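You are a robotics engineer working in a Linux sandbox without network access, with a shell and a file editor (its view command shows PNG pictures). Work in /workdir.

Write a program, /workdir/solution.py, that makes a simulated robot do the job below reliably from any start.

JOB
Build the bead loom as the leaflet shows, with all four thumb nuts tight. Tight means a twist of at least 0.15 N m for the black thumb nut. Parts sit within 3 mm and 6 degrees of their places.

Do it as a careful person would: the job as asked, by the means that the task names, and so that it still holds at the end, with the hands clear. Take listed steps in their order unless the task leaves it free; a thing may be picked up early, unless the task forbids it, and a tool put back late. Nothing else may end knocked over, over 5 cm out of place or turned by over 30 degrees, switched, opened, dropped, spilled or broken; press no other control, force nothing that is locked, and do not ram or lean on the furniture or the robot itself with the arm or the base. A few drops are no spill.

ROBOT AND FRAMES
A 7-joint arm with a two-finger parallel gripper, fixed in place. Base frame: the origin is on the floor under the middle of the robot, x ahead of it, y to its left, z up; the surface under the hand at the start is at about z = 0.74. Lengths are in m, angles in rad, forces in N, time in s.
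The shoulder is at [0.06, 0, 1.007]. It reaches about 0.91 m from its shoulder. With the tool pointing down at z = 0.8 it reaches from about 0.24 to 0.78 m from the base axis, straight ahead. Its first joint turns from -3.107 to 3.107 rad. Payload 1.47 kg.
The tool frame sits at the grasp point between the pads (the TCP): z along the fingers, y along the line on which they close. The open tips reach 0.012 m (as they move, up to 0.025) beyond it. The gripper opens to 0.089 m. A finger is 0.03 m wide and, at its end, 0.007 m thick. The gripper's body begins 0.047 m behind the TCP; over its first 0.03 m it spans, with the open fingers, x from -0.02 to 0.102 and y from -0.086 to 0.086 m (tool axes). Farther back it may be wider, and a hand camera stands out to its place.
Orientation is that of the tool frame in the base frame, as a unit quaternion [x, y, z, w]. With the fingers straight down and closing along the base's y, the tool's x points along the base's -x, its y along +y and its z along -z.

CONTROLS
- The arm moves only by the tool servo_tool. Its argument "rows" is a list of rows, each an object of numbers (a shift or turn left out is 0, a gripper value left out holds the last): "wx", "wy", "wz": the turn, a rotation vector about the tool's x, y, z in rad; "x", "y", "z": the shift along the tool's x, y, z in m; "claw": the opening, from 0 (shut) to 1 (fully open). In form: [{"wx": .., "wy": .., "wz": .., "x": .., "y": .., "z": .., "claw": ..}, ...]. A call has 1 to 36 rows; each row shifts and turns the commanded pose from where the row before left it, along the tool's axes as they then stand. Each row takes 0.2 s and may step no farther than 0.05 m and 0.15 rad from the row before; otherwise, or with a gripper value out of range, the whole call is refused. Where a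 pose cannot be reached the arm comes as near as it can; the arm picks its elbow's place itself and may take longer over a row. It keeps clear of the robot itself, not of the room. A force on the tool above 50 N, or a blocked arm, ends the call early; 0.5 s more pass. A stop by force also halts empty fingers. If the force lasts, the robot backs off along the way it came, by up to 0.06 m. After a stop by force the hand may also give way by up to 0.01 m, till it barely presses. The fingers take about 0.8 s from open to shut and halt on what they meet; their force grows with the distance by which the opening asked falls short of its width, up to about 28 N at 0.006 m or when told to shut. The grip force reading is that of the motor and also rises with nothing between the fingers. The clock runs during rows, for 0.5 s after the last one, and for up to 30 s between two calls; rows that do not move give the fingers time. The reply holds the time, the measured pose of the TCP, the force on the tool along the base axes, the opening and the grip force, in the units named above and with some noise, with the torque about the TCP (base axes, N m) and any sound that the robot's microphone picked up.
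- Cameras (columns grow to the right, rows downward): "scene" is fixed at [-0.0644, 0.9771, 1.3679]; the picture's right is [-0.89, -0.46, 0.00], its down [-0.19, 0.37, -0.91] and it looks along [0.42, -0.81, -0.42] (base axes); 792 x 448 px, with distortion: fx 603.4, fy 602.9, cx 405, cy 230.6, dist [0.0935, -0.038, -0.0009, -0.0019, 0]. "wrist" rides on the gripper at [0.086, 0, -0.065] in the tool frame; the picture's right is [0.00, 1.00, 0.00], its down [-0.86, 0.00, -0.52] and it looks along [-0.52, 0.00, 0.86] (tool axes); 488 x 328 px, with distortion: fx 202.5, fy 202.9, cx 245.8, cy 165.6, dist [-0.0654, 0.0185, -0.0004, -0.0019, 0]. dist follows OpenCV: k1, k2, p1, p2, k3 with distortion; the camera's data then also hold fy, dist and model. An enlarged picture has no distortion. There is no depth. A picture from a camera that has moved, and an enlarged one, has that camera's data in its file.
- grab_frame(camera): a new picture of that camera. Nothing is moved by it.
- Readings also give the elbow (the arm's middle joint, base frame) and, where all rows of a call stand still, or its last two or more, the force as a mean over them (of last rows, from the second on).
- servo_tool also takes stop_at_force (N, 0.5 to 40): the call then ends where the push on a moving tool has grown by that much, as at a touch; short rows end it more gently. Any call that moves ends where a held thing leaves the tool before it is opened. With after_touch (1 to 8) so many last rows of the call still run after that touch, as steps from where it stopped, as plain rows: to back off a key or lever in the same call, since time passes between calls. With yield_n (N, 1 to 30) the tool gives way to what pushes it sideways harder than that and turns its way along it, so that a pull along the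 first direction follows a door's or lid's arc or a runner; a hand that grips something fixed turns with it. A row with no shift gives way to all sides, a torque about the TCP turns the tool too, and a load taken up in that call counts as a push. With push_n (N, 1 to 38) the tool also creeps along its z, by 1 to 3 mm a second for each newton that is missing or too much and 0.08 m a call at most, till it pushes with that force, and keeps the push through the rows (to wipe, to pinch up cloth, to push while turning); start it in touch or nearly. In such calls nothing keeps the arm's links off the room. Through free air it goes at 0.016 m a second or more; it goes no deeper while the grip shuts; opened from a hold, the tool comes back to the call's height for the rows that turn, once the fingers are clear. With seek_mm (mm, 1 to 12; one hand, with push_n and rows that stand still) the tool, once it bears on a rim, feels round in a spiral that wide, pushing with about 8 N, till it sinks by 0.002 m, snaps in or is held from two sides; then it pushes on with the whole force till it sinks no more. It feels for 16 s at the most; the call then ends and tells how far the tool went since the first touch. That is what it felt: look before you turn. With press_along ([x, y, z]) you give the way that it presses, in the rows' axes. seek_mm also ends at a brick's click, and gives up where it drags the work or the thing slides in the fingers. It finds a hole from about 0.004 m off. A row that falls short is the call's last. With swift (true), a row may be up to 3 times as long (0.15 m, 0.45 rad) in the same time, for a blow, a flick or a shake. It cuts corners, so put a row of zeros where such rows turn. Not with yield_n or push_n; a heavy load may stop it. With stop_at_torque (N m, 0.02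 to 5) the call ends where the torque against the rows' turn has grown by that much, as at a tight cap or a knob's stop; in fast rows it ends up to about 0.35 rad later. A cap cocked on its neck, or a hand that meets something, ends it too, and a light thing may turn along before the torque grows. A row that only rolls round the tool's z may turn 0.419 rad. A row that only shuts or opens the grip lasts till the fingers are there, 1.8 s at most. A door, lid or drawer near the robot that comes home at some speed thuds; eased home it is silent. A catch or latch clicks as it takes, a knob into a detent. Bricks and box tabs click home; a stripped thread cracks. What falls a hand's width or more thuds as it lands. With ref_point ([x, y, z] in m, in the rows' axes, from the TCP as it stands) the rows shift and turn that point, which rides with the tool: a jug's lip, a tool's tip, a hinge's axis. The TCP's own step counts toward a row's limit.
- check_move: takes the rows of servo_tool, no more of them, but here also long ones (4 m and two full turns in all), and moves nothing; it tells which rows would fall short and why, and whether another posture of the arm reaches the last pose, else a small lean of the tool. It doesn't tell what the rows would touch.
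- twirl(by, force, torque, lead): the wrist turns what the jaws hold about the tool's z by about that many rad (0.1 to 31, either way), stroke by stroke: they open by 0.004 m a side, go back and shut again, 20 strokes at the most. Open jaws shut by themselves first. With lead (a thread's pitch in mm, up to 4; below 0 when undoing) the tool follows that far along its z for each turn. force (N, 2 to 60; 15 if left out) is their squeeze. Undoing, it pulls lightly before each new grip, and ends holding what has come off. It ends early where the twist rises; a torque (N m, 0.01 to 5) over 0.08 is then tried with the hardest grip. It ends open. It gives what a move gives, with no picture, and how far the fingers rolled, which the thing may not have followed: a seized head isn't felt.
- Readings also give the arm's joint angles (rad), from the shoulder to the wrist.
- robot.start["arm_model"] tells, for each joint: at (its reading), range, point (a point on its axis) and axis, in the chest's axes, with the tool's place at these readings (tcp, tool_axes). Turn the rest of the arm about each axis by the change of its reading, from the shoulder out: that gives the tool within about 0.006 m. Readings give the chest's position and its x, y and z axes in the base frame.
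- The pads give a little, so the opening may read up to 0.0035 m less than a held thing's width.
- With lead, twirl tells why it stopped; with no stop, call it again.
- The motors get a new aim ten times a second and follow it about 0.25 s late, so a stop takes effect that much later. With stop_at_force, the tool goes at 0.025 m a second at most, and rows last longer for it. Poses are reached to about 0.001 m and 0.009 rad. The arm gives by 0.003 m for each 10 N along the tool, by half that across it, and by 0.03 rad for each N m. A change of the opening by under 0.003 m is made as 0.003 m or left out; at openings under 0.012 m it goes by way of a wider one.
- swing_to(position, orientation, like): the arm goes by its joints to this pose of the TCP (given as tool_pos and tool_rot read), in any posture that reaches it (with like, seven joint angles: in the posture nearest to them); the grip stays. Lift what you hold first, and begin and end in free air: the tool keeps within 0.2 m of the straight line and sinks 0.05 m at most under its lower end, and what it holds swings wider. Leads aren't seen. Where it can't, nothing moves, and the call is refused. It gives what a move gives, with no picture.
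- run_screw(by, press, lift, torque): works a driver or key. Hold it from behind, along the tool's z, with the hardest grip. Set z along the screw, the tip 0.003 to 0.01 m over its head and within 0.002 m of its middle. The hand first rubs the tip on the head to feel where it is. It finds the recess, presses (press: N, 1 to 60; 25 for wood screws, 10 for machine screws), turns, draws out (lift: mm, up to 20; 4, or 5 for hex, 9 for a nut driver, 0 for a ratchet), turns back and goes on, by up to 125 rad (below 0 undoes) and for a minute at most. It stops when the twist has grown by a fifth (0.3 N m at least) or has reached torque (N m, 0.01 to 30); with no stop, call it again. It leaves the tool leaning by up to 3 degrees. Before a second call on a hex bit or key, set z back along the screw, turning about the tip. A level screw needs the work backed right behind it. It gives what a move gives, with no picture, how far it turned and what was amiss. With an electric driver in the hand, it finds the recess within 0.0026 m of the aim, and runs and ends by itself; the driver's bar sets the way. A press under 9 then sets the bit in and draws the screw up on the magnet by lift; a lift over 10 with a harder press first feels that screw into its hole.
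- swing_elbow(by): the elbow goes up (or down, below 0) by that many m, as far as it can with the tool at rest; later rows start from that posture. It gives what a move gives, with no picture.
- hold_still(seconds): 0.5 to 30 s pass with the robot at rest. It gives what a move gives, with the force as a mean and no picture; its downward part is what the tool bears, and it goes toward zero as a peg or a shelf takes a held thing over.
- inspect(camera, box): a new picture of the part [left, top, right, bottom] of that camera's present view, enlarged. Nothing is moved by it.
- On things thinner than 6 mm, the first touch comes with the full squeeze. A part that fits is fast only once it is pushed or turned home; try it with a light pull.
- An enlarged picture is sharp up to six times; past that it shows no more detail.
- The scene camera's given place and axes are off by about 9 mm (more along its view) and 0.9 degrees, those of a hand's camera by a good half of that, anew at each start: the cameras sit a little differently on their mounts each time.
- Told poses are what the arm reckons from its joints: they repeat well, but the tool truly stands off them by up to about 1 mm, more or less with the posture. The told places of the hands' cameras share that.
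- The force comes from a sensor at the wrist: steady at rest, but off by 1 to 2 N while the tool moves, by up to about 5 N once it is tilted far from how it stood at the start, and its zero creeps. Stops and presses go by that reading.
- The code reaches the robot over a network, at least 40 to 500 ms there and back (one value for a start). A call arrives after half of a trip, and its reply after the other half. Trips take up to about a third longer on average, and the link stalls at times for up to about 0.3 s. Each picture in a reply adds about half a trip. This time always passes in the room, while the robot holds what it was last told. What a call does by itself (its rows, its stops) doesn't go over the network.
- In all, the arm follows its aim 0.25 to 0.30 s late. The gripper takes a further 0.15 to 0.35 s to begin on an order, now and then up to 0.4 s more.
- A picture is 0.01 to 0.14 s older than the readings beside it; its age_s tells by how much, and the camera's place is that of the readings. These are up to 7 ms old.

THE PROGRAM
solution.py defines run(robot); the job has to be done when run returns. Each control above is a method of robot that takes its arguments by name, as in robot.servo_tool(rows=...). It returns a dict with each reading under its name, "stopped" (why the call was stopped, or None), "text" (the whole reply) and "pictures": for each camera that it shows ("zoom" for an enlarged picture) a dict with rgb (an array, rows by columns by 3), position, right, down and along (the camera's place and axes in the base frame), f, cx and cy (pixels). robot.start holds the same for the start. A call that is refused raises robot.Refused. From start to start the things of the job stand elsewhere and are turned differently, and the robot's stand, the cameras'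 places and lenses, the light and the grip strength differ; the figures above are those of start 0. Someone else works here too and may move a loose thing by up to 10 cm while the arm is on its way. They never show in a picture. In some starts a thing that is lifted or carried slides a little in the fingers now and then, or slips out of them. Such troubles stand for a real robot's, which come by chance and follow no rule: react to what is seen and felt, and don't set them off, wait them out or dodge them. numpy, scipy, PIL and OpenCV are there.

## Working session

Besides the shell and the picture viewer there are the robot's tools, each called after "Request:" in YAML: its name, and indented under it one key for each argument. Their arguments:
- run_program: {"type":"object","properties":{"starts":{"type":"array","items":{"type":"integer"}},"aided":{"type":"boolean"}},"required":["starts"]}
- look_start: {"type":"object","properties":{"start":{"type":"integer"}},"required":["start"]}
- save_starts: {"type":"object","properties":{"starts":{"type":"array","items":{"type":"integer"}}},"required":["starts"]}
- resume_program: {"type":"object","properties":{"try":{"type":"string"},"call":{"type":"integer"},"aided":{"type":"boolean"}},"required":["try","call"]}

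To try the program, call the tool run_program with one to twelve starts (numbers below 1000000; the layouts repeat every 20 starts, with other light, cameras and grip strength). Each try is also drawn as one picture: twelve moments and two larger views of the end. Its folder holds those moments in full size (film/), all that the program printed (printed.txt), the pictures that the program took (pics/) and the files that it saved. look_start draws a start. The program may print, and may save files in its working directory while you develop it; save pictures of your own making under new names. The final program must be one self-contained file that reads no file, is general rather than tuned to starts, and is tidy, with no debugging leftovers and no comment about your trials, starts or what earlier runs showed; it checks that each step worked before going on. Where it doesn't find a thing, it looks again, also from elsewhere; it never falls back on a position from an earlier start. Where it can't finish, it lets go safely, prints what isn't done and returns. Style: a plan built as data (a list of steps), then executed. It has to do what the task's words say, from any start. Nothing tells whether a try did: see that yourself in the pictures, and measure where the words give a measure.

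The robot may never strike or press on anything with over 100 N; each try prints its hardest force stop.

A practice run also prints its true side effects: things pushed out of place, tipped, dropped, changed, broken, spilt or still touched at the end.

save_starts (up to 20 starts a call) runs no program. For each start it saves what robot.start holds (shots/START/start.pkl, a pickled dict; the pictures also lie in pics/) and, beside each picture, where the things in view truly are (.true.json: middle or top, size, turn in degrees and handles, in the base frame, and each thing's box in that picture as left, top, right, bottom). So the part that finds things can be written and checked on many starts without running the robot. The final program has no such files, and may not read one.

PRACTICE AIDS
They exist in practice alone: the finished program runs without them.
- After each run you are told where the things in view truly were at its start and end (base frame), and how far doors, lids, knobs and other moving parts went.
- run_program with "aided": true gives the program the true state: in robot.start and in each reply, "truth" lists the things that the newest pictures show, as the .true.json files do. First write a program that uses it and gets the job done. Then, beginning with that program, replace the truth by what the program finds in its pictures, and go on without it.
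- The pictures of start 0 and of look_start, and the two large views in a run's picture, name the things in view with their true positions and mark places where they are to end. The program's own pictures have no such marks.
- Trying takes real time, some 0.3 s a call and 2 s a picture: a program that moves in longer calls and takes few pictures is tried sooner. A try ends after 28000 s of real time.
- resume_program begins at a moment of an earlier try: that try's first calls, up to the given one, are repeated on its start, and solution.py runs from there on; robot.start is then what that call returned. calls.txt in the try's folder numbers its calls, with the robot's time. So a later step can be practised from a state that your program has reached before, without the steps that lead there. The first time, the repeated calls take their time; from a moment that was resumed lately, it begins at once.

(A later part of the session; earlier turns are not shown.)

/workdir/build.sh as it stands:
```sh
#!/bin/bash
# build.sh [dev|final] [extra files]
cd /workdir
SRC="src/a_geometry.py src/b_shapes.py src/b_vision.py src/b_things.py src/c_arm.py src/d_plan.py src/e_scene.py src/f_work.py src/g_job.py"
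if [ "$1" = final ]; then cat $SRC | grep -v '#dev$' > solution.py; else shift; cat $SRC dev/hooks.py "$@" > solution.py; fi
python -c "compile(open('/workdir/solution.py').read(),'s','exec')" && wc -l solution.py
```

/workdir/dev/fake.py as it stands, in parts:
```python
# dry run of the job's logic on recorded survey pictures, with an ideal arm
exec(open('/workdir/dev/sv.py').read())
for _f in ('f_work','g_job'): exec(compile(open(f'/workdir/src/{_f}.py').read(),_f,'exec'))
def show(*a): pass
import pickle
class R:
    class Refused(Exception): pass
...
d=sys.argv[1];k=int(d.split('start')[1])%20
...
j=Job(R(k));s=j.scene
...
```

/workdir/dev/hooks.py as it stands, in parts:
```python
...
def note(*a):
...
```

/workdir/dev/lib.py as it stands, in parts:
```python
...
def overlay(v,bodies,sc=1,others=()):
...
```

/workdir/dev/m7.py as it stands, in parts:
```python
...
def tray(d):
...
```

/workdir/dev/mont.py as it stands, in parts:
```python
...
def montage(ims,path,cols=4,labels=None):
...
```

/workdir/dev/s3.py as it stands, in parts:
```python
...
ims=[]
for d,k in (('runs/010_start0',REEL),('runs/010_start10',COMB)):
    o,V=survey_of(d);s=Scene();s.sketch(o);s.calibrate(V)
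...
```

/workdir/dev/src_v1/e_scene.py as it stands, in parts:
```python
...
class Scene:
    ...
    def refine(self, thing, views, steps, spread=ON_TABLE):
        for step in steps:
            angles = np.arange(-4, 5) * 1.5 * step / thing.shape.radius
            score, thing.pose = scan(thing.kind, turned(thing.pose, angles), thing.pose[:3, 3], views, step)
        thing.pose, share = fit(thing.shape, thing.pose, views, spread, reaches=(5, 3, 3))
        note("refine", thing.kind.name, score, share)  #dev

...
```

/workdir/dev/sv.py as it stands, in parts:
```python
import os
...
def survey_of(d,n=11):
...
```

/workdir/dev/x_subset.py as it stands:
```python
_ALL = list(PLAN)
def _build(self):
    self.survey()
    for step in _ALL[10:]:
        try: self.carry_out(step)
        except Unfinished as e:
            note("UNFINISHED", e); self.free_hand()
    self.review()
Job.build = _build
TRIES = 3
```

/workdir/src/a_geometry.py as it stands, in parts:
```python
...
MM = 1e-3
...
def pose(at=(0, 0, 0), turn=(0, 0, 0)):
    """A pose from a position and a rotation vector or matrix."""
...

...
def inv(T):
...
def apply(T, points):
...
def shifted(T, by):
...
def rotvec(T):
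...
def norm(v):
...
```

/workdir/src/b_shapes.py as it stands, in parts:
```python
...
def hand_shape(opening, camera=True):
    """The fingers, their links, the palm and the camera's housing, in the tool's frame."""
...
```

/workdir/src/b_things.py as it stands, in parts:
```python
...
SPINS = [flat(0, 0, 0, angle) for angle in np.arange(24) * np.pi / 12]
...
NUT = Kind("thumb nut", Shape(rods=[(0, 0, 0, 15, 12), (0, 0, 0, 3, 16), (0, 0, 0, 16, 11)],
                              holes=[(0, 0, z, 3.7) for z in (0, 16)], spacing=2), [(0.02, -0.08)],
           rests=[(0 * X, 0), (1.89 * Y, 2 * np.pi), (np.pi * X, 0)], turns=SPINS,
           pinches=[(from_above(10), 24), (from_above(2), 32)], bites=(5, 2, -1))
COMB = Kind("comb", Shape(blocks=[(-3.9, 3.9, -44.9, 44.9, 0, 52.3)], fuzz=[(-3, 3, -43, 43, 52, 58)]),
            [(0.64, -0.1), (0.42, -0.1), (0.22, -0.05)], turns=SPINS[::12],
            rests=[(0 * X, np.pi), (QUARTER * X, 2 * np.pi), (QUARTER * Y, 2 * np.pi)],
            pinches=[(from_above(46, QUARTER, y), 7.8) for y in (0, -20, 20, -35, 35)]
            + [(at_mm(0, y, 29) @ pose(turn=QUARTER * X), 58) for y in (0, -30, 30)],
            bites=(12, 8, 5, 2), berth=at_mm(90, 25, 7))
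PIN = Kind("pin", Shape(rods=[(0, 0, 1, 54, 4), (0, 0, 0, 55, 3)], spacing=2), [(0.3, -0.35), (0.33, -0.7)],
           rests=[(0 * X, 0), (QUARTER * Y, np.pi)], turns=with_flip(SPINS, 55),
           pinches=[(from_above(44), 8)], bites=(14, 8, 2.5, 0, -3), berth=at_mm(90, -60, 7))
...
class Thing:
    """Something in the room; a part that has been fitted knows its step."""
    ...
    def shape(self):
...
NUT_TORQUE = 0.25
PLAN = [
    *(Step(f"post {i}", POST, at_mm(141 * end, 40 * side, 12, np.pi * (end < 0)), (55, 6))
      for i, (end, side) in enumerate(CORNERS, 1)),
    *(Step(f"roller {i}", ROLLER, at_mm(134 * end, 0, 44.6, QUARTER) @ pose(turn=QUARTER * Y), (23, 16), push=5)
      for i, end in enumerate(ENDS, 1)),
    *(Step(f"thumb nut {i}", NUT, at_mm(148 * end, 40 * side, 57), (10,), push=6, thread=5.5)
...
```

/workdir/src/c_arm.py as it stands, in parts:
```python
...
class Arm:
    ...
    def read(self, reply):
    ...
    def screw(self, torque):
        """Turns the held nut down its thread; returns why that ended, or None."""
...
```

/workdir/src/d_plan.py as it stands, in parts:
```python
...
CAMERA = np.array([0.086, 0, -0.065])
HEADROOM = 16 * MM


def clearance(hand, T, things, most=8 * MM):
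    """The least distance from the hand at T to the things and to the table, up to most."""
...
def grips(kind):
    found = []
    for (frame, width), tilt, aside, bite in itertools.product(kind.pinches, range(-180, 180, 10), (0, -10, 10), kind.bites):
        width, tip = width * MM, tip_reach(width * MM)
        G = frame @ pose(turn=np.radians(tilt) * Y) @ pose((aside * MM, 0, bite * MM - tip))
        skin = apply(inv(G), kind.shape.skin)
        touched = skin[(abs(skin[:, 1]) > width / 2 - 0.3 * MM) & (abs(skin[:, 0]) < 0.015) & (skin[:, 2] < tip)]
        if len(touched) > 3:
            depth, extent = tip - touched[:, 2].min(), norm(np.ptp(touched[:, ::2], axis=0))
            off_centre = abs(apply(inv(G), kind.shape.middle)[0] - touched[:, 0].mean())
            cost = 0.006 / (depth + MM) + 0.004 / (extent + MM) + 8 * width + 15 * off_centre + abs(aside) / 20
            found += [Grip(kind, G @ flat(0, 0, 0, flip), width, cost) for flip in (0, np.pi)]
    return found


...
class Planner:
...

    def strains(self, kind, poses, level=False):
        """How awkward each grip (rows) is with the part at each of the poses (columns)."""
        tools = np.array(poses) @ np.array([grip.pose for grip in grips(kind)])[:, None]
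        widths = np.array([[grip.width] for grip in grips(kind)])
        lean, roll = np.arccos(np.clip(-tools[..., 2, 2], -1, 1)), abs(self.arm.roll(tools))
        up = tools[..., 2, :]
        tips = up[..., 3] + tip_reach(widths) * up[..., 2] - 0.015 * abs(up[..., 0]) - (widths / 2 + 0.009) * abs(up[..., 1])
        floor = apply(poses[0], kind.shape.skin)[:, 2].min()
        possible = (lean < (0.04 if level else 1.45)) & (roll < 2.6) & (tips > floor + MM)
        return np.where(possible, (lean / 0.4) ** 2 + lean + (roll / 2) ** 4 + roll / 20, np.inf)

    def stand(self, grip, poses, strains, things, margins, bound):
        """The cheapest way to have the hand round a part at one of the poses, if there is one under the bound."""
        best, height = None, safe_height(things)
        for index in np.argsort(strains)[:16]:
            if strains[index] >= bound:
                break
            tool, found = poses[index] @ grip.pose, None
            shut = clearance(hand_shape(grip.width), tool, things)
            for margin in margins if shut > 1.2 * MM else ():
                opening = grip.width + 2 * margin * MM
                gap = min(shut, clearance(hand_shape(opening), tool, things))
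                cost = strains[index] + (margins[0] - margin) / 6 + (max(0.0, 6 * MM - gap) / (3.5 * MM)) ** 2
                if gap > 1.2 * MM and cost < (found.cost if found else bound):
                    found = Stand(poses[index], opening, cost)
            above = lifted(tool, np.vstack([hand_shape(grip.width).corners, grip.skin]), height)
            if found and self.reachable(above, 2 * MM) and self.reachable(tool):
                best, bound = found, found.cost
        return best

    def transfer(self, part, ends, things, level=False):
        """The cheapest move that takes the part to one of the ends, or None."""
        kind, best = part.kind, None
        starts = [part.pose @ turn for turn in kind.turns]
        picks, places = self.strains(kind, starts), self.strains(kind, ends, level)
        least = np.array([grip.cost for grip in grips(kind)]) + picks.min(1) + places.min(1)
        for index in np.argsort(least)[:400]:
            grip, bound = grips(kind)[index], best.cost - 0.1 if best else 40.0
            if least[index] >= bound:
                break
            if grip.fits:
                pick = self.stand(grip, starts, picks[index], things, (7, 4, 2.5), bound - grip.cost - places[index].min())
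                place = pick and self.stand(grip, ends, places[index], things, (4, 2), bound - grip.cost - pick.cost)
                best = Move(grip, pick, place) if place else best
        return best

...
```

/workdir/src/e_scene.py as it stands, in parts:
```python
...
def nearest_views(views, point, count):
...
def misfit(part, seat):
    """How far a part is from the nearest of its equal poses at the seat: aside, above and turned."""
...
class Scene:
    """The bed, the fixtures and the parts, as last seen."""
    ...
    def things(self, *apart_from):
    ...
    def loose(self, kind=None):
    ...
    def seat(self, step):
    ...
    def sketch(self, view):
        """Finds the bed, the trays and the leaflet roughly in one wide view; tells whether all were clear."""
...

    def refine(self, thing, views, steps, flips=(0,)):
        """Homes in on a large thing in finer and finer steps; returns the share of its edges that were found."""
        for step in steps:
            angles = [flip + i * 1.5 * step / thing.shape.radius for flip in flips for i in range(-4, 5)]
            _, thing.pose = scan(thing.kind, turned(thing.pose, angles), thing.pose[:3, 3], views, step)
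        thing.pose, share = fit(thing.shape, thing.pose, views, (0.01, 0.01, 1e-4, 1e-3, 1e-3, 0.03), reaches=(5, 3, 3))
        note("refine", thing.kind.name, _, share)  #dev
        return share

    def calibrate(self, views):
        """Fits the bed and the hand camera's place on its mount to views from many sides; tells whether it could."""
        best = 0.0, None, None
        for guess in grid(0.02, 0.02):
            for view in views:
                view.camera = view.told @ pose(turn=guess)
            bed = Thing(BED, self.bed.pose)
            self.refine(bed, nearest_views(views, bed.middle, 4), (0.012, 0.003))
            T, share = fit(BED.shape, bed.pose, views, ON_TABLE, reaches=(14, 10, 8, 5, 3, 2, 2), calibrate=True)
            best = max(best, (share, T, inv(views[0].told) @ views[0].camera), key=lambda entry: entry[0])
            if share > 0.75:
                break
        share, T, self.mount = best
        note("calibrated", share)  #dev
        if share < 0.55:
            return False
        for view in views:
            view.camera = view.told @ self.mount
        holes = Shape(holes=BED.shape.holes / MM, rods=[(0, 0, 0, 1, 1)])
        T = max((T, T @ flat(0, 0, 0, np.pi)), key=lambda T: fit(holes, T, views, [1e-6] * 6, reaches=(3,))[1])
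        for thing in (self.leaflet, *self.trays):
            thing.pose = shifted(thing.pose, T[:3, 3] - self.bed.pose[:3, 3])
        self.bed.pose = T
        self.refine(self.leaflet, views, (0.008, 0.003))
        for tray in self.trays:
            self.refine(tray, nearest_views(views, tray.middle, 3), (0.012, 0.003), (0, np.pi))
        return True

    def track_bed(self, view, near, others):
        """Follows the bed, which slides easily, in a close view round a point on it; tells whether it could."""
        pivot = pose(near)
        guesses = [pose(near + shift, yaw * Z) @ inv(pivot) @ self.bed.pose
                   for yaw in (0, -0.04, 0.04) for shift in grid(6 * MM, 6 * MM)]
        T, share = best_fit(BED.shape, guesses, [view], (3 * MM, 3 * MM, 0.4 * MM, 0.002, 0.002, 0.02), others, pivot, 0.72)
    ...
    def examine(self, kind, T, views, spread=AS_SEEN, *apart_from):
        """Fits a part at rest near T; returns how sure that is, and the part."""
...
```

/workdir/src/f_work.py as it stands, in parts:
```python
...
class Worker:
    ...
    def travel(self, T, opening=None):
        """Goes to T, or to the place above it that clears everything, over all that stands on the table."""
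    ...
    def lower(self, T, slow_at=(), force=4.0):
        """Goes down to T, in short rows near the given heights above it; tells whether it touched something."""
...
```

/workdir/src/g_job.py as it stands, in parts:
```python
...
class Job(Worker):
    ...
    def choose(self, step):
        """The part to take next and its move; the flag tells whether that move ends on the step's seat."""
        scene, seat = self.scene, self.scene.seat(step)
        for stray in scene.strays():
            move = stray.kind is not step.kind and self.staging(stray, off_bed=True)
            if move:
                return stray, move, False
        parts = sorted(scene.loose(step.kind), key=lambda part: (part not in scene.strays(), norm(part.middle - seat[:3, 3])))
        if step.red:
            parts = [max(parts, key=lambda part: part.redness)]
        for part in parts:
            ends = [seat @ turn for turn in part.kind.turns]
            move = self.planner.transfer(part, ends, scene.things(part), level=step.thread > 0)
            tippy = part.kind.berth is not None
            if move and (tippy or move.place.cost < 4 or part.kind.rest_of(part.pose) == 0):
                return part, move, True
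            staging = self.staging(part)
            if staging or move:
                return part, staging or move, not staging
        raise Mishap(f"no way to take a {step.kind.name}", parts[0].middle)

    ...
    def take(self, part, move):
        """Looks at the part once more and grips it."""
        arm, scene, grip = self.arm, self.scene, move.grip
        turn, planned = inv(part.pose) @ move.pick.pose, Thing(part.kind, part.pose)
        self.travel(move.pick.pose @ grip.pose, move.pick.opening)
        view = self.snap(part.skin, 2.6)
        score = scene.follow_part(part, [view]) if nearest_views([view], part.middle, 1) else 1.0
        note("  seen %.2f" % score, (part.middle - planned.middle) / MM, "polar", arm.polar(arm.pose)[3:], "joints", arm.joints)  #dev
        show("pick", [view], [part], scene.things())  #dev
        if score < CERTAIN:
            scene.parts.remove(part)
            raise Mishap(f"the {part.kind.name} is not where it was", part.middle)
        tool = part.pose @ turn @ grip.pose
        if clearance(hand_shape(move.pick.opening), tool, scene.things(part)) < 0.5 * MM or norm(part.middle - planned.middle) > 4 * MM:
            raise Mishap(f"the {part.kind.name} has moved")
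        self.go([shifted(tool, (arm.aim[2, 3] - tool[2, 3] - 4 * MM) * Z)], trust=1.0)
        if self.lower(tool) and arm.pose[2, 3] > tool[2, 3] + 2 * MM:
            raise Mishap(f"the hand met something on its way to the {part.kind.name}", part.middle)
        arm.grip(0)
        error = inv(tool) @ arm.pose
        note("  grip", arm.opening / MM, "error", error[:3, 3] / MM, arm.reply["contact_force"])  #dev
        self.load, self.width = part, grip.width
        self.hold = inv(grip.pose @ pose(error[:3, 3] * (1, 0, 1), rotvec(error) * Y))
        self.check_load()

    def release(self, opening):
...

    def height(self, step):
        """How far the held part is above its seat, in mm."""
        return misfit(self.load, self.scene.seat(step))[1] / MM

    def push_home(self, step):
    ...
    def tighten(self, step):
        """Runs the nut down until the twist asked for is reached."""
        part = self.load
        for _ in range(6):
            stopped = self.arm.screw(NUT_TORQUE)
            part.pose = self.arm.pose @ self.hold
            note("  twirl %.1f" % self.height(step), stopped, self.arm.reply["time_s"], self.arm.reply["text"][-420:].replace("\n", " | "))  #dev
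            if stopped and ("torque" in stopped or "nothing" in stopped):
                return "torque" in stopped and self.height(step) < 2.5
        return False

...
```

```bash
cd /workdir; cat > /tmp/a.py <<'E'
import sys;sys.argv=['x','runs/010_start10']
try: exec(open('/workdir/dev/fake.py').read())
except Exception as e: print(e)
p=s.loose(NUT)[0];print(p.middle,p.pose, len(grips(NUT)))
for t in s.trays: print(apply(inv(t.pose),p.middle),t.pose[2,3])
G=[g for g in grips(NUT) if abs(g.pose[2,2])>.999 and g.fits]
for g in G[:8]:
    print(g.width,g.cost,g.pose[:3,3],np.array([clearance(hand_shape(g.width+.005),p.pose@t@g.pose,s.things(p)) for t in SPINS])/MM)
    print(j.planner.strains(NUT,[p.pose@t for t in SPINS])[grips(NUT).index(g)].min(),j.planner.strains(NUT,[s.seat(PLAN[9])@t for t in SPINS],True)[grips(NUT).index(g)].min())
    print('  place',np.array([clearance(hand_shape(g.width+.004),s.seat(PLAN[9])@t@g.pose,s.things(p)) for t in SPINS])/MM)
E
python /tmp/a.py 2>&1 | tail -50 | cut -c1-220
```

```text
  adopt pin 0.64 [548.503 131.068 773.851] up [ 0. -0.  1.] red 0.0
  adopt pin 0.616 [ 540.628 -524.438  774.105] up [0.001 0.001 1.   ] red 0.0
  adopt post 0.61 [417.761 169.909 766.867] up [-0.  0.  1.] red 0.0
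  adopt post 0.601 [ 424.776 -399.427  767.011] up [-0.    -0.001  1.   ] red 0.0
  adopt thumb nut 0.598 [379.925 265.746 752.357] up [-0. -0.  1.] red 0.0
  adopt thumb nut 0.561 [ 353.897 -361.491  752.545] up [ 0. -0.  1.] red 0.0
  adopt thumb nut 0.559 [374.479 189.563 752.295] up [-0. -0.  1.] red 0.0
  adopt post 0.554 [ 364.484 -283.124  762.36 ] up [-0.001 -0.     1.   ] red 0.0
  adopt comb 0.442 [ 551.091 -440.277  776.037] up [-0.  0.  1.] red 0.0
[]
post 1 True 0.4 0.0 0.1 0.018000000000000002 0.032 0.026 [ 0.416  0.777 -0.     0.001 -0.357] [ 0.555  0.789  0.001 -0.     1.014] 0.2s
post 2 True 0.4 0.1 0.1 0.018000000000000002 0.032 0.026 [ 0.541  0.782 -0.     0.001  0.86 ] [ 0.489  0.789  0.001 -0.     0.927] 0.0s
post 3 True 0.6 0.0 0.0 0.034 0.048 0.042 [ 0.396  0.781 -0.     0.001  0.409] [ 0.471  0.788  0.    -0.001 -0.025] 0.0s
post 4 True 0.6 0.0 0.0 0.034 0.048 0.042 [ 0.45   0.786  0.    -0.     0.596] [ 0.391  0.793  0.    -0.001 -0.03 ] 0.1s
roller 1 True 2.3 0.2 0.0 0.0209 0.035 0.029 [0.596 0.778 0.    0.    0.919] [ 0.518  0.807  0.001 -0.    -0.587] 0.2s
roller 2 True 2.3 0.4 0.0 0.0209 0.035 0.029 [ 0.478  0.778 -0.     0.    -1.079] [ 0.432  0.807  0.    -0.001 -0.043] 0.1s
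thumb nut 1 True 1.1 0.1 0.1 0.024 0.038 0.032 [ 0.546  0.774  0.    -0.     0.081] [ 0.559  0.827  0.001 -0.    -0.044] 16.3s
thumb nut 2 True 1.1 0.1 0.1 0.024 0.038 0.032 [0.367 0.774 0.    0.    0.019] [ 0.493  0.826  0.001 -0.     0.13 ] 14.4s
thumb nut 3 True 1.1 0.2 0.1 0.024 0.038 0.032 [ 0.416  0.774  0.     0.    -0.878] [ 0.471  0.827  0.    -0.001 -0.01 ] 0.1s
no way to take a thumb nut
[ 0.354 -0.361  0.753] [[ 1.     0.    -0.     0.354]
 [-0.     1.     0.    -0.361]
 [ 0.    -0.     1.     0.745]
 [ 0.     0.     0.     1.   ]] 1262
[-0.109 -0.551  0.013] 0.7396063434824893
[-0.115  0.079  0.013] 0.7396466391830587
0.024 1.1300746897843543 [0.   0.   0.03] [-3.024 -3.1   -2.853 -2.576 -3.319 -3.453 -3.284 -3.035 -3.415 -2.647 -3.203 -2.93  -3.024 -3.1   -2.853 -2.576 -3.319 -3.453 -3.284 -3.035 -3.415 -2.647 -3.203 -2.93 ]
0.005371296863329058 0.001286303584273939
  place [7.124 5.208 5.146 5.146 5.146 5.146 5.146 5.146 5.146 5.146 5.146 5.208 7.124 5.208 5.146 5.146 5.146 5.146 5.146 5.146 5.146 5.146 5.146 5.208]
0.024 1.1300746897843543 [0.   0.   0.03] [-3.024 -3.1   -2.853 -2.576 -3.319 -3.453 -3.284 -3.035 -3.415 -2.647 -3.203 -2.93  -3.024 -3.1   -2.853 -2.576 -3.319 -3.453 -3.284 -3.035 -3.415 -2.647 -3.203 -2.93 ]
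0.005371296863329058 0.0012863035842739612
  place [7.124 5.208 5.146 5.146 5.146 5.146 5.146 5.146 5.146 5.146 5.146 5.208 7.124 5.208 5.146 5.146 5.146 5.146 5.146 5.146 5.146 5.146 5.146 5.208]
0.024 1.472078711070844 [0.    0.    0.033] [-2.94  -2.941 -2.853 -2.576 -2.941 -2.941 -2.938 -2.938 -2.938 -2.647 -2.94  -2.93  -2.94  -2.941 -2.853 -2.576 -2.941 -2.941 -2.938 -2.938 -2.938 -2.647 -2.94  -2.93 ]
0.0053713107544142566 0.001286428384171255
  place [8. 8. 8. 8. 8. 8. 8. 8. 8. 8. 8. 8. 8. 8. 8. 8. 8. 8. 8. 8. 8. 8. 8. 8.]
0.024 1.472078711070844 [0.    0.    0.033] [-2.94  -2.941 -2.853 -2.576 -2.941 -2.941 -2.938 -2.938 -2.938 -2.647 -2.94  -2.93  -2.94  -2.941 -2.853 -2.576 -2.941 -2.941 -2.938 -2.938 -2.938 -2.647 -2.94  -2.93 ]
0.00537131075441428 0.001286428384171255
  place [8. 8. 8. 8. 8. 8. 8. 8. 8. 8. 8. 8. 8. 8. 8. 8. 8. 8. 8. 8. 8. 8. 8. 8.]
0.024 2.165975278301215 [0.    0.    0.036] [0.054 0.055 0.056 0.057 0.054 0.054 0.058 0.058 0.059 0.057 0.056 0.057 0.054 0.055 0.056 0.057 0.054 0.054 0.058 0.058 0.059 0.057 0.056 0.057]
0.0053713246455369245 0.0012865531852253006
  place [8. 8. 8. 8. 8. 8. 8. 8. 8. 8. 8. 8. 8. 8. 8. 8. 8. 8. 8. 8. 8. 8. 8. 8.]
0.024 2.165975278301215 [0.    0.    0.036] [0.054 0.055 0.056 0.057 0.054 0.054 0.058 0.058 0.059 0.057 0.056 0.057 0.054 0.055 0.056 0.057 0.054 0.054 0.058 0.058 0.059 0.057 0.056 0.057]
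0.005371324645536947 0.0012865531852253006
  place [8. 8. 8. 8. 8. 8. 8. 8. 8. 8. 8. 8. 8. 8. 8. 8. 8. 8. 8. 8. 8. 8. 8. 8.]
0.024 1.6300746897843543 [-0.01  0.    0.03] [-2.88  -2.552 -3.323 -2.576 -3.319 -3.428 -3.284 -1.729 -2.314 -1.86  -1.736 -2.93  -3.024 -3.1   -2.853 -3.474 -3.124 -3.453 -3.437 -3.035 -3.415 -2.647 -3.203 -2.93 ]
0.005484759542024997 0.0013019657892429676
  place [7.175 5.146 5.146 5.146 5.146 5.146 5.146 5.146 5.146 5.177 5.285 5.82  7.175 5.82  5.285 5.177 5.146 5.146 5.146 5.146 5.146 5.146 5.146 5.146]
0.024 1.6300746897843543 [-0.01  0.    0.03] [-2.88  -2.552 -3.323 -2.576 -3.319 -3.428 -3.284 -1.729 -2.314 -1.86  -1.736 -2.93  -3.024 -3.1   -2.853 -3.474 -3.124 -3.453 -3.437 -3.035 -3.415 -2.647 -3.203 -2.93 ]
0.005262615658735393 0.0012714219752326238
  place [7.175 5.146 5.146 5.146 5.146 5.146 5.146 5.146 5.146 5.177 5.285 5.82  7.175 5.82  5.285 5.177 5.146 5.146 5.146 5.146 5.146 5.146 5.146 5.146]
```

```bash
cd /workdir; python - <<'E'
p='src/b_things.py';s=open(p).read()
s=s.replace("bites=(5, 2, -1))","bites=(5, 2, -1, -2, -2.7))")
open(p,'w').write(s)
p='src/d_plan.py';s=open(p).read()
s=s.replace("if len(touched) > 3:","if len(touched) > 1:")
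s=s.replace("def strains(self, kind, poses, level=False):","def strains(self, kind, poses):")
s=s.replace("(lean < (0.04 if level else 1.45))","(lean < 1.45)")
s=s.replace("def transfer(self, part, ends, things, level=False):","def transfer(self, part, ends, things):")
s=s.replace("self.strains(kind, ends, level)","self.strains(kind, ends)")
s=s.replace("shut > 1.2 * MM","shut > LEAST_GAP").replace("gap > 1.2 * MM","gap > LEAST_GAP")
s=s.replace("HEADROOM = 16 * MM\n","HEADROOM = 16 * MM\nLEAST_GAP = 0.8 * MM\n")
open(p,'w').write(s)
p='src/g_job.py';s=open(p).read()
s=s.replace(", level=step.thread > 0)",")")
s=s.replace("< 0.5 * MM or norm","< 0 or norm")
s=s.replace('''        part = self.load
        for _ in range(6):
''','''        part, arm = self.load, self.arm
        grip = min(grips(NUT), key=lambda grip: grip.cost)
        on_stud = shifted(self.scene.seat(step), self.height(step) * MM * Z)
        tool = min((on_stud @ spin @ grip.pose for spin in SPINS), key=lambda T: norm(rotvec(inv(T) @ arm.pose)))
        if norm((tool - arm.pose)[:3, 3]) > 4 * MM or norm((tool - arm.pose)[:3, 2]) > 0.04:
            self.release(grip.width + 0.012)
            self.travel(tool)
            self.lower(tool)
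            note("  regrip", (arm.pose - tool)[:3, 3] / MM)  #dev
            self.hold = inv(arm.pose) @ on_stud
        self.load = None
        for _ in range(6):
''')
s=s.replace('''            stopped = self.arm.screw(NUT_TORQUE)
            part.pose = self.arm.pose @ self.hold
            note("  twirl %.1f" % self.height(step), stopped,''','''            stopped = arm.screw(NUT_TORQUE)
            part.pose = arm.pose @ self.hold
            note("  twirl %.1f" % self.height(step, part), stopped,''')
s=s.replace('''"torque" in stopped and self.height(step) < 2.5''','''"torque" in stopped and self.height(step, part) < 2.5''')
s=s.replace('''    def height(self, step):
        """How far the held part is above its seat, in mm."""
        return misfit(self.load, self.scene.seat(step))[1] / MM
''','''    def height(self, step, part=None):
        """How far the part, by default the held one, is above its seat, in mm."""
        return misfit(part or self.load, self.scene.seat(step))[1] / MM
''')
open(p,'w').write(s)
E
for d in 10 0 1 15; do python dev/fake.py runs/010_start$d 2>&1 | tail -17 | cut -c1-200 > /tmp/f$d.txt & [ $d = 0 ] && wait; done; wait; cat /tmp/f{10,0,1,15}.txt
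```

```text
[]
post 1 True 0.4 0.0 0.1 0.018000000000000002 0.032 0.026 [ 0.416  0.777 -0.     0.001 -0.357] [ 0.555  0.789  0.001 -0.     1.014] 0.2s
post 2 True 0.4 0.1 0.1 0.018000000000000002 0.032 0.026 [ 0.541  0.782 -0.     0.001  0.86 ] [ 0.489  0.789  0.001 -0.     0.927] 0.1s
post 3 True 0.6 0.0 0.0 0.034 0.048 0.042 [ 0.396  0.781 -0.     0.001  0.409] [ 0.471  0.788  0.    -0.001 -0.025] 0.1s
post 4 True 0.6 0.0 0.0 0.034 0.048 0.042 [ 0.45   0.786  0.    -0.     0.596] [ 0.391  0.793  0.    -0.001 -0.03 ] 0.1s
roller 1 True 2.3 0.2 0.0 0.0209 0.035 0.029 [0.596 0.778 0.    0.    0.919] [ 0.518  0.807  0.001 -0.    -0.587] 0.2s
roller 2 True 2.3 0.4 0.0 0.0209 0.035 0.029 [ 0.478  0.778 -0.     0.    -1.079] [ 0.432  0.807  0.    -0.001 -0.043] 0.2s
thumb nut 1 True 2.3 1.8 0.4 0.024 0.038 0.032 [ 0.471  0.781 -0.018  0.173 -0.102] [ 0.564  0.833 -0.007  0.174 -0.044] 3.3s
thumb nut 2 True 1.1 0.1 0.1 0.024 0.038 0.032 [ 0.546  0.774  0.    -0.     0.081] [ 0.493  0.826  0.001 -0.     0.13 ] 0.2s
thumb nut 3 True 1.1 0.1 0.1 0.024 0.038 0.032 [0.367 0.774 0.    0.    0.019] [ 0.471  0.827  0.    -0.001 -0.01 ] 0.2s
thumb nut 4 True 1.1 0.2 0.1 0.024 0.038 0.032 [ 0.416  0.774  0.     0.    -0.878] [ 0.391  0.827  0.    -0.001 -0.012] 0.1s
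comb 1 True 0.5 0.1 0.0 0.0078 0.022 0.016 [0.66  0.806 0.    0.001 0.966] [ 0.497  0.806  0.001 -0.    -0.521] 0.4s
comb 2 True 0.5 0.2 0.0 0.0078 0.022 0.016 [ 0.534  0.805  0.    -0.    -1.167] [ 0.435  0.806  0.    -0.001 -0.133] 0.0s
pin 1 True 0.5 0.0 0.0 0.008 0.022 0.016 [ 0.506  0.801 -0.    -0.    -0.01 ] [ 0.425  0.802  0.001 -0.     0.066] 0.8s
pin 2 True 0.5 0.0 0.0 0.008 0.022 0.016 [ 0.711  0.801  0.001 -0.     0.08 ] [ 0.399  0.802  0.    -0.    -0.038] 0.5s
red reel True 1.4 0.1 0.0 0.03 0.044 0.038 [ 0.438  0.785  0.    -0.     0.25 ] [ 0.425  0.798  0.001 -0.     0.066] 1.5s
white reel True 1.2 0.1 0.1 0.03 0.044 0.038 [ 0.585  0.774  0.001  0.    -0.123] [ 0.399  0.787  0.    -0.    -0.038] 0.6s
[]
post 1 True 0.4 0.1 0.4 0.018000000000000002 0.032 0.026 [0.307 0.777 0.001 0.001 0.705] [ 0.435  0.789  0.    -0.001 -1.464] 0.2s
post 2 True 0.4 0.1 0.6 0.018000000000000002 0.032 0.026 [ 0.44   0.782  0.     0.001 -0.967] [ 0.515  0.789  0.    -0.001  1.661] 0.0s
post 3 True 0.6 0.1 0.1 0.034 0.048 0.042 [ 0.537  0.781 -0.     0.     0.867] [ 0.493  0.788  0.001 -0.001 -0.499] 0.0s
post 4 True 0.6 0.0 0.0 0.034 0.048 0.042 [ 0.616  0.781 -0.001 -0.001  0.565] [ 0.564  0.788  0.001 -0.001 -0.431] 0.0s
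roller 1 True 2.3 0.3 0.0 0.0209 0.035 0.029 [ 0.487  0.778 -0.     0.    -1.057] [ 0.474  0.807  0.    -0.001  0.083] 0.2s
roller 2 True 2.3 0.3 0.0 0.0209 0.035 0.029 [0.583 0.778 0.    0.    0.816] [ 0.525  0.807  0.001 -0.001 -0.45 ] 0.2s
thumb nut 1 True 1.1 0.1 0.1 0.024 0.038 0.032 [ 0.349  0.775  0.     0.    -0.022] [ 0.436  0.827  0.    -0.001  0.123] 0.2s
thumb nut 2 True 1.6 0.2 0.1 0.024 0.038 0.032 [ 0.419  0.775  0.     0.    -0.867] [ 0.506  0.827  0.    -0.001  0.106] 0.3s
thumb nut 3 True 1.1 0.2 0.1 0.024 0.038 0.032 [ 0.552  0.775 -0.    -0.    -0.742] [ 0.496  0.827  0.001 -0.001  0.013] 0.1s
thumb nut 4 True 1.6 1.1 0.1 0.024 0.038 0.032 [ 0.674  0.775 -0.     0.     1.244] [ 0.557  0.827  0.001 -0.001  0.083] 1.3s
comb 1 True 0.5 0.2 0.0 0.0078 0.022 0.016 [ 0.542  0.805  0.001  0.    -1.14 ] [ 0.473  0.807  0.    -0.001  0.001] 0.4s
comb 2 True 0.5 0.1 0.0 0.0078 0.022 0.016 [ 0.644  0.805 -0.     0.     0.876] [ 0.509  0.806  0.001 -0.001 -0.382] 0.0s
pin 1 True 0.5 0.0 0.0 0.008 0.022 0.016 [ 0.512  0.801  0.    -0.     0.011] [ 0.526  0.803  0.001 -0.001 -0.114] 0.9s
pin 2 True 0.5 0.0 0.0 0.008 0.022 0.016 [ 0.701  0.802 -0.001  0.    -0.007] [ 0.539  0.803  0.001 -0.001  0.019] 0.9s
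red reel True 1.2 0.1 0.1 0.03 0.044 0.038 [ 0.39   0.774 -0.    -0.    -0.691] [ 0.526  0.787  0.001 -0.001 -0.114] 0.7s
white reel True 1.3 0.0 0.0 0.03 0.044 0.038 [ 0.398  0.774 -0.     0.001  0.062] [ 0.539  0.792  0.001 -0.001  0.019] 0.8s
post 1 True 0.6 0.0 0.0 0.034 0.048 0.042 [ 0.51   0.781 -0.001  0.     0.542] [0.436 0.788 0.001 0.001 0.122] 0.2s
post 2 True 0.7 0.2 0.0 0.034 0.048 0.042 [ 0.583  0.796 -0.001 -0.001 -1.11 ] [0.516 0.803 0.    0.001 0.103] 0.1s
post 3 True 0.4 0.1 0.2 0.018000000000000002 0.032 0.026 [ 0.516  0.782 -0.001  0.     0.812] [ 0.49   0.789 -0.     0.001  1.084] 0.1s
post 4 True 0.6 0.0 0.0 0.034 0.048 0.042 [ 0.62   0.786 -0.001 -0.     0.298] [ 0.562  0.793 -0.     0.002 -0.42 ] 0.0s
roller 1 True 1.3 0.1 0.0 0.0209 0.035 0.029 [ 0.594  0.775 -0.     0.    -0.975] [0.475 0.804 0.    0.001 0.097] 0.1s
roller 2 True 2.3 0.2 0.0 0.0209 0.035 0.029 [0.568 0.778 0.    0.    0.867] [ 0.522  0.807 -0.     0.001 -0.439] 0.2s
thumb nut 1 True 1.1 0.1 0.1 0.024 0.038 0.032 [0.462 0.775 0.    0.    0.371] [ 0.437  0.827  0.001  0.001 -0.124] 0.2s
thumb nut 2 True 1.1 0.1 0.1 0.024 0.038 0.032 [ 0.538  0.774  0.     0.    -0.562] [0.516 0.827 0.001 0.001 0.116] 0.1s
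thumb nut 3 True 1.1 0.2 0.1 0.024 0.038 0.032 [ 0.391  0.77  -0.    -0.     0.017] [ 0.493  0.827 -0.     0.001  0.024] 0.2s
thumb nut 4 True 1.1 0.3 0.1 0.024 0.038 0.032 [ 0.509  0.775  0.     0.    -0.817] [ 0.565  0.826 -0.     0.002  0.092] 0.1s
comb 1 True 0.5 0.1 0.0 0.0078 0.022 0.016 [ 0.631  0.805 -0.     0.001  0.928] [0.473 0.806 0.    0.001 0.015] 0.4s
Traceback (most recent call last):
  File "/workdir/dev/fake.py", line 15, in <module>
    t=time.time();part,m,final=j.choose(step);t=time.time()-t
                               ~~~~~~~~^^^^^^
  File "g_job", line 35, in choose
IndexError: list index out of range
[]
post 1 True 0.4 0.1 0.2 0.018000000000000002 0.032 0.026 [ 0.456  0.782 -0.     0.001 -0.854] [ 0.393  0.789  0.001 -0.001 -1.171] 0.3s
post 2 True 0.6 0.0 0.0 0.034 0.048 0.042 [0.491 0.781 0.    0.    0.341] [ 0.468  0.788  0.001 -0.001  0.333] 0.1s
post 3 True 0.6 0.2 0.0 0.034 0.048 0.042 [ 0.459  0.781 -0.     0.     1.181] [ 0.385  0.788  0.001  0.    -0.342] 0.1s
post 4 True 0.6 0.0 0.0 0.034 0.048 0.042 [ 0.534  0.786 -0.    -0.     0.033] [ 0.461  0.793  0.001  0.    -0.284] 0.1s
roller 1 True 2.3 0.2 0.0 0.0209 0.035 0.029 [ 0.542  0.778 -0.     0.    -0.854] [ 0.428  0.808  0.001 -0.001  0.348] 0.2s
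roller 2 True 2.3 0.3 0.0 0.0209 0.035 0.029 [0.514 0.778 0.    0.    0.937] [ 0.42   0.807  0.001  0.    -0.295] 0.2s
thumb nut 1 True 1.1 0.1 0.1 0.024 0.038 0.032 [0.413 0.775 0.    0.    0.204] [ 0.396  0.827  0.001 -0.001 -0.108] 0.3s
thumb nut 2 True 1.1 0.1 0.1 0.024 0.038 0.032 [ 0.466  0.775 -0.    -0.     0.309] [ 0.47   0.827  0.001 -0.001  0.085] 0.1s
thumb nut 3 True 1.5 1.1 0.0 0.024 0.029 0.032 [ 0.391  0.778 -0.    -0.     0.826] [ 0.387  0.83   0.001  0.    -0.097] 0.9s
thumb nut 4 True 1.1 0.1 0.1 0.024 0.038 0.032 [ 0.469  0.775  0.    -0.    -0.046] [ 0.463  0.827  0.001  0.    -0.037] 0.2s
comb 1 True 0.5 0.1 0.0 0.0078 0.022 0.016 [ 0.587  0.806 -0.     0.    -0.953] [ 0.416  0.807  0.001 -0.     0.26 ] 0.4s
comb 2 True 0.5 0.1 0.0 0.0078 0.022 0.016 [ 0.579  0.806 -0.     0.     0.983] [ 0.411  0.806  0.001 -0.    -0.204] 0.0s
pin 1 True 0.5 0.0 0.0 0.008 0.022 0.016 [ 0.541  0.802 -0.     0.    -0.03 ] [ 0.455  0.803  0.001 -0.     0.103] 1.1s
pin 2 True 0.5 0.0 0.0 0.008 0.022 0.016 [ 0.629  0.802 -0.    -0.     0.086] [ 0.453  0.803  0.001 -0.    -0.051] 0.5s
red reel True 1.3 0.0 0.0 0.03 0.044 0.038 [ 0.507  0.779 -0.    -0.     0.472] [ 0.455  0.793  0.001 -0.     0.103] 0.7s
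white reel True 1.4 0.1 0.0 0.03 0.044 0.038 [ 0.501  0.785  0.    -0.    -0.7  ] [ 0.453  0.797  0.001 -0.    -0.051] 0.8s
```

```bash
cd /workdir; cat > /tmp/a.py <<'E'
exec(open('/workdir/dev/sv.py').read())
o,V=survey_of('runs/010_start1');s=Scene();s.sketch(o);s.calibrate(V)
ims=[]
for t in s.trays:
    for k in (COMB,PIN):
        sc,p=s.examine(k,t.pose@k.berth,V);print(k.name,sc,apply(inv(t.pose),p.middle),len(nearest_views(V,p.middle,4)));s.parts.append(p)
ims=[overlay(v,s.things(),1,s.things()) for v in (V[0],V[1],V[-2],V[-1])]
montage(ims,'pics/c.png',2)
E
python /tmp/a.py
```

```text
sketch [0.412 0.453 0.559 0.638]
refine bed 0.528 0.561
calibrated 0.826
refine leaflet 0.615 0.759
refine green tray 0.315 0.208
refine blue tray 0.559 0.643
comb 0.0934185425277134 [0.093 0.027 0.036] 3
pin 0.008547212626227613 [ 0.093 -0.062  0.034] 2
comb 0.48686285751548525 [0.09  0.026 0.036] 2
pin 0.3829979754306094 [ 0.09  -0.06   0.034] 2
```

View /workdir/pics/c.png

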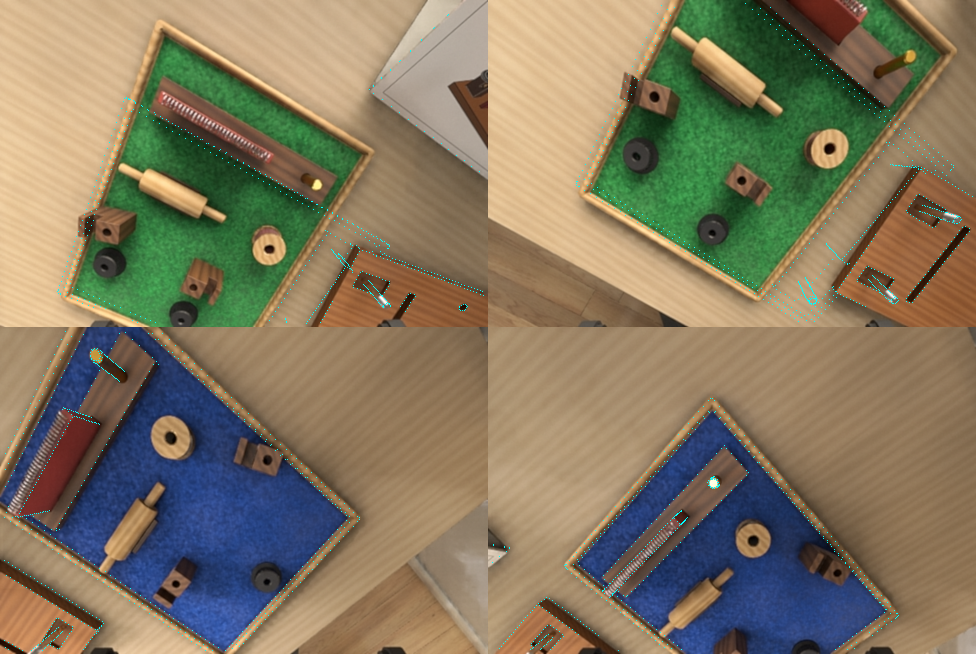

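```bash
cd /workdir; python - <<'E'
p='src/e_scene.py';s=open(p).read()
s=s.replace('''        for tray in self.trays:
            self.refine(tray, nearest_views(views, tray.middle, 3), (0.012, 0.003), (0, np.pi))
        return True
''','''        for tray in self.trays:
            tries = [Thing(tray.kind, tray.pose @ spin) for spin in SPINS[::3]]
            shares = [self.refine(guess, nearest_views(views, tray.middle, 3), (0.012, 0.003)) for guess in tries]
            tray.pose = tries[np.argmax(shares)].pose
            note("tray", np.array(shares))  #dev
            if max(shares) < 0.45:
                return False
        return True
''')
s=s.replace("def refine(self, thing, views, steps, flips=(0,)):","def refine(self, thing, views, steps):")
s=s.replace("[flip + i * 1.5 * step / thing.shape.radius for flip in flips for i in range(-4, 5)]","np.arange(-4, 5) * 1.5 * step / thing.shape.radius")
s=s.replace('''        note("refine", thing.kind.name, _, share)  #dev\n''','')
open(p,'w').write(s)
E
cat > /tmp/a.py <<'E'
exec(open('/workdir/dev/sv.py').read())
for d in (0,1,10,15):
    o,V=survey_of(f'runs/010_start{d}');s=Scene();s.sketch(o);t=time.time();print(s.calibrate(V),time.time()-t)
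E
python /tmp/a.py; ./build.sh dev dev/x_subset.py
```

```text
sketch [0.486 0.431 0.476 0.695]
calibrated 0.806
tray [0.64  0.198 0.281 0.192 0.336 0.188 0.281 0.202]
tray [0.834 0.209 0.313 0.223 0.712 0.206 0.204 0.211]
True 2.848237991333008
sketch [0.412 0.453 0.559 0.638]
calibrated 0.826
tray [0.222 0.179 0.669 0.19  0.208 0.157 0.785 0.182]
tray [0.643 0.189 0.2   0.209 0.532 0.214 0.247 0.184]
True 2.3526980876922607
sketch [0.492 0.419 0.45  0.802]
calibrated 0.825
tray [0.763 0.169 0.184 0.133 0.649 0.168 0.184 0.21 ]
tray [0.741 0.191 0.263 0.237 0.662 0.166 0.23  0.272]
True 2.48494553565979
sketch [0.427 0.407 0.43  0.761]
calibrated 0.823
tray [0.589 0.196 0.302 0.149 0.705 0.239 0.227 0.17 ]
tray [0.841 0.185 0.249 0.176 0.6   0.182 0.2   0.176]
True 2.227691650390625
1548 solution.py
```

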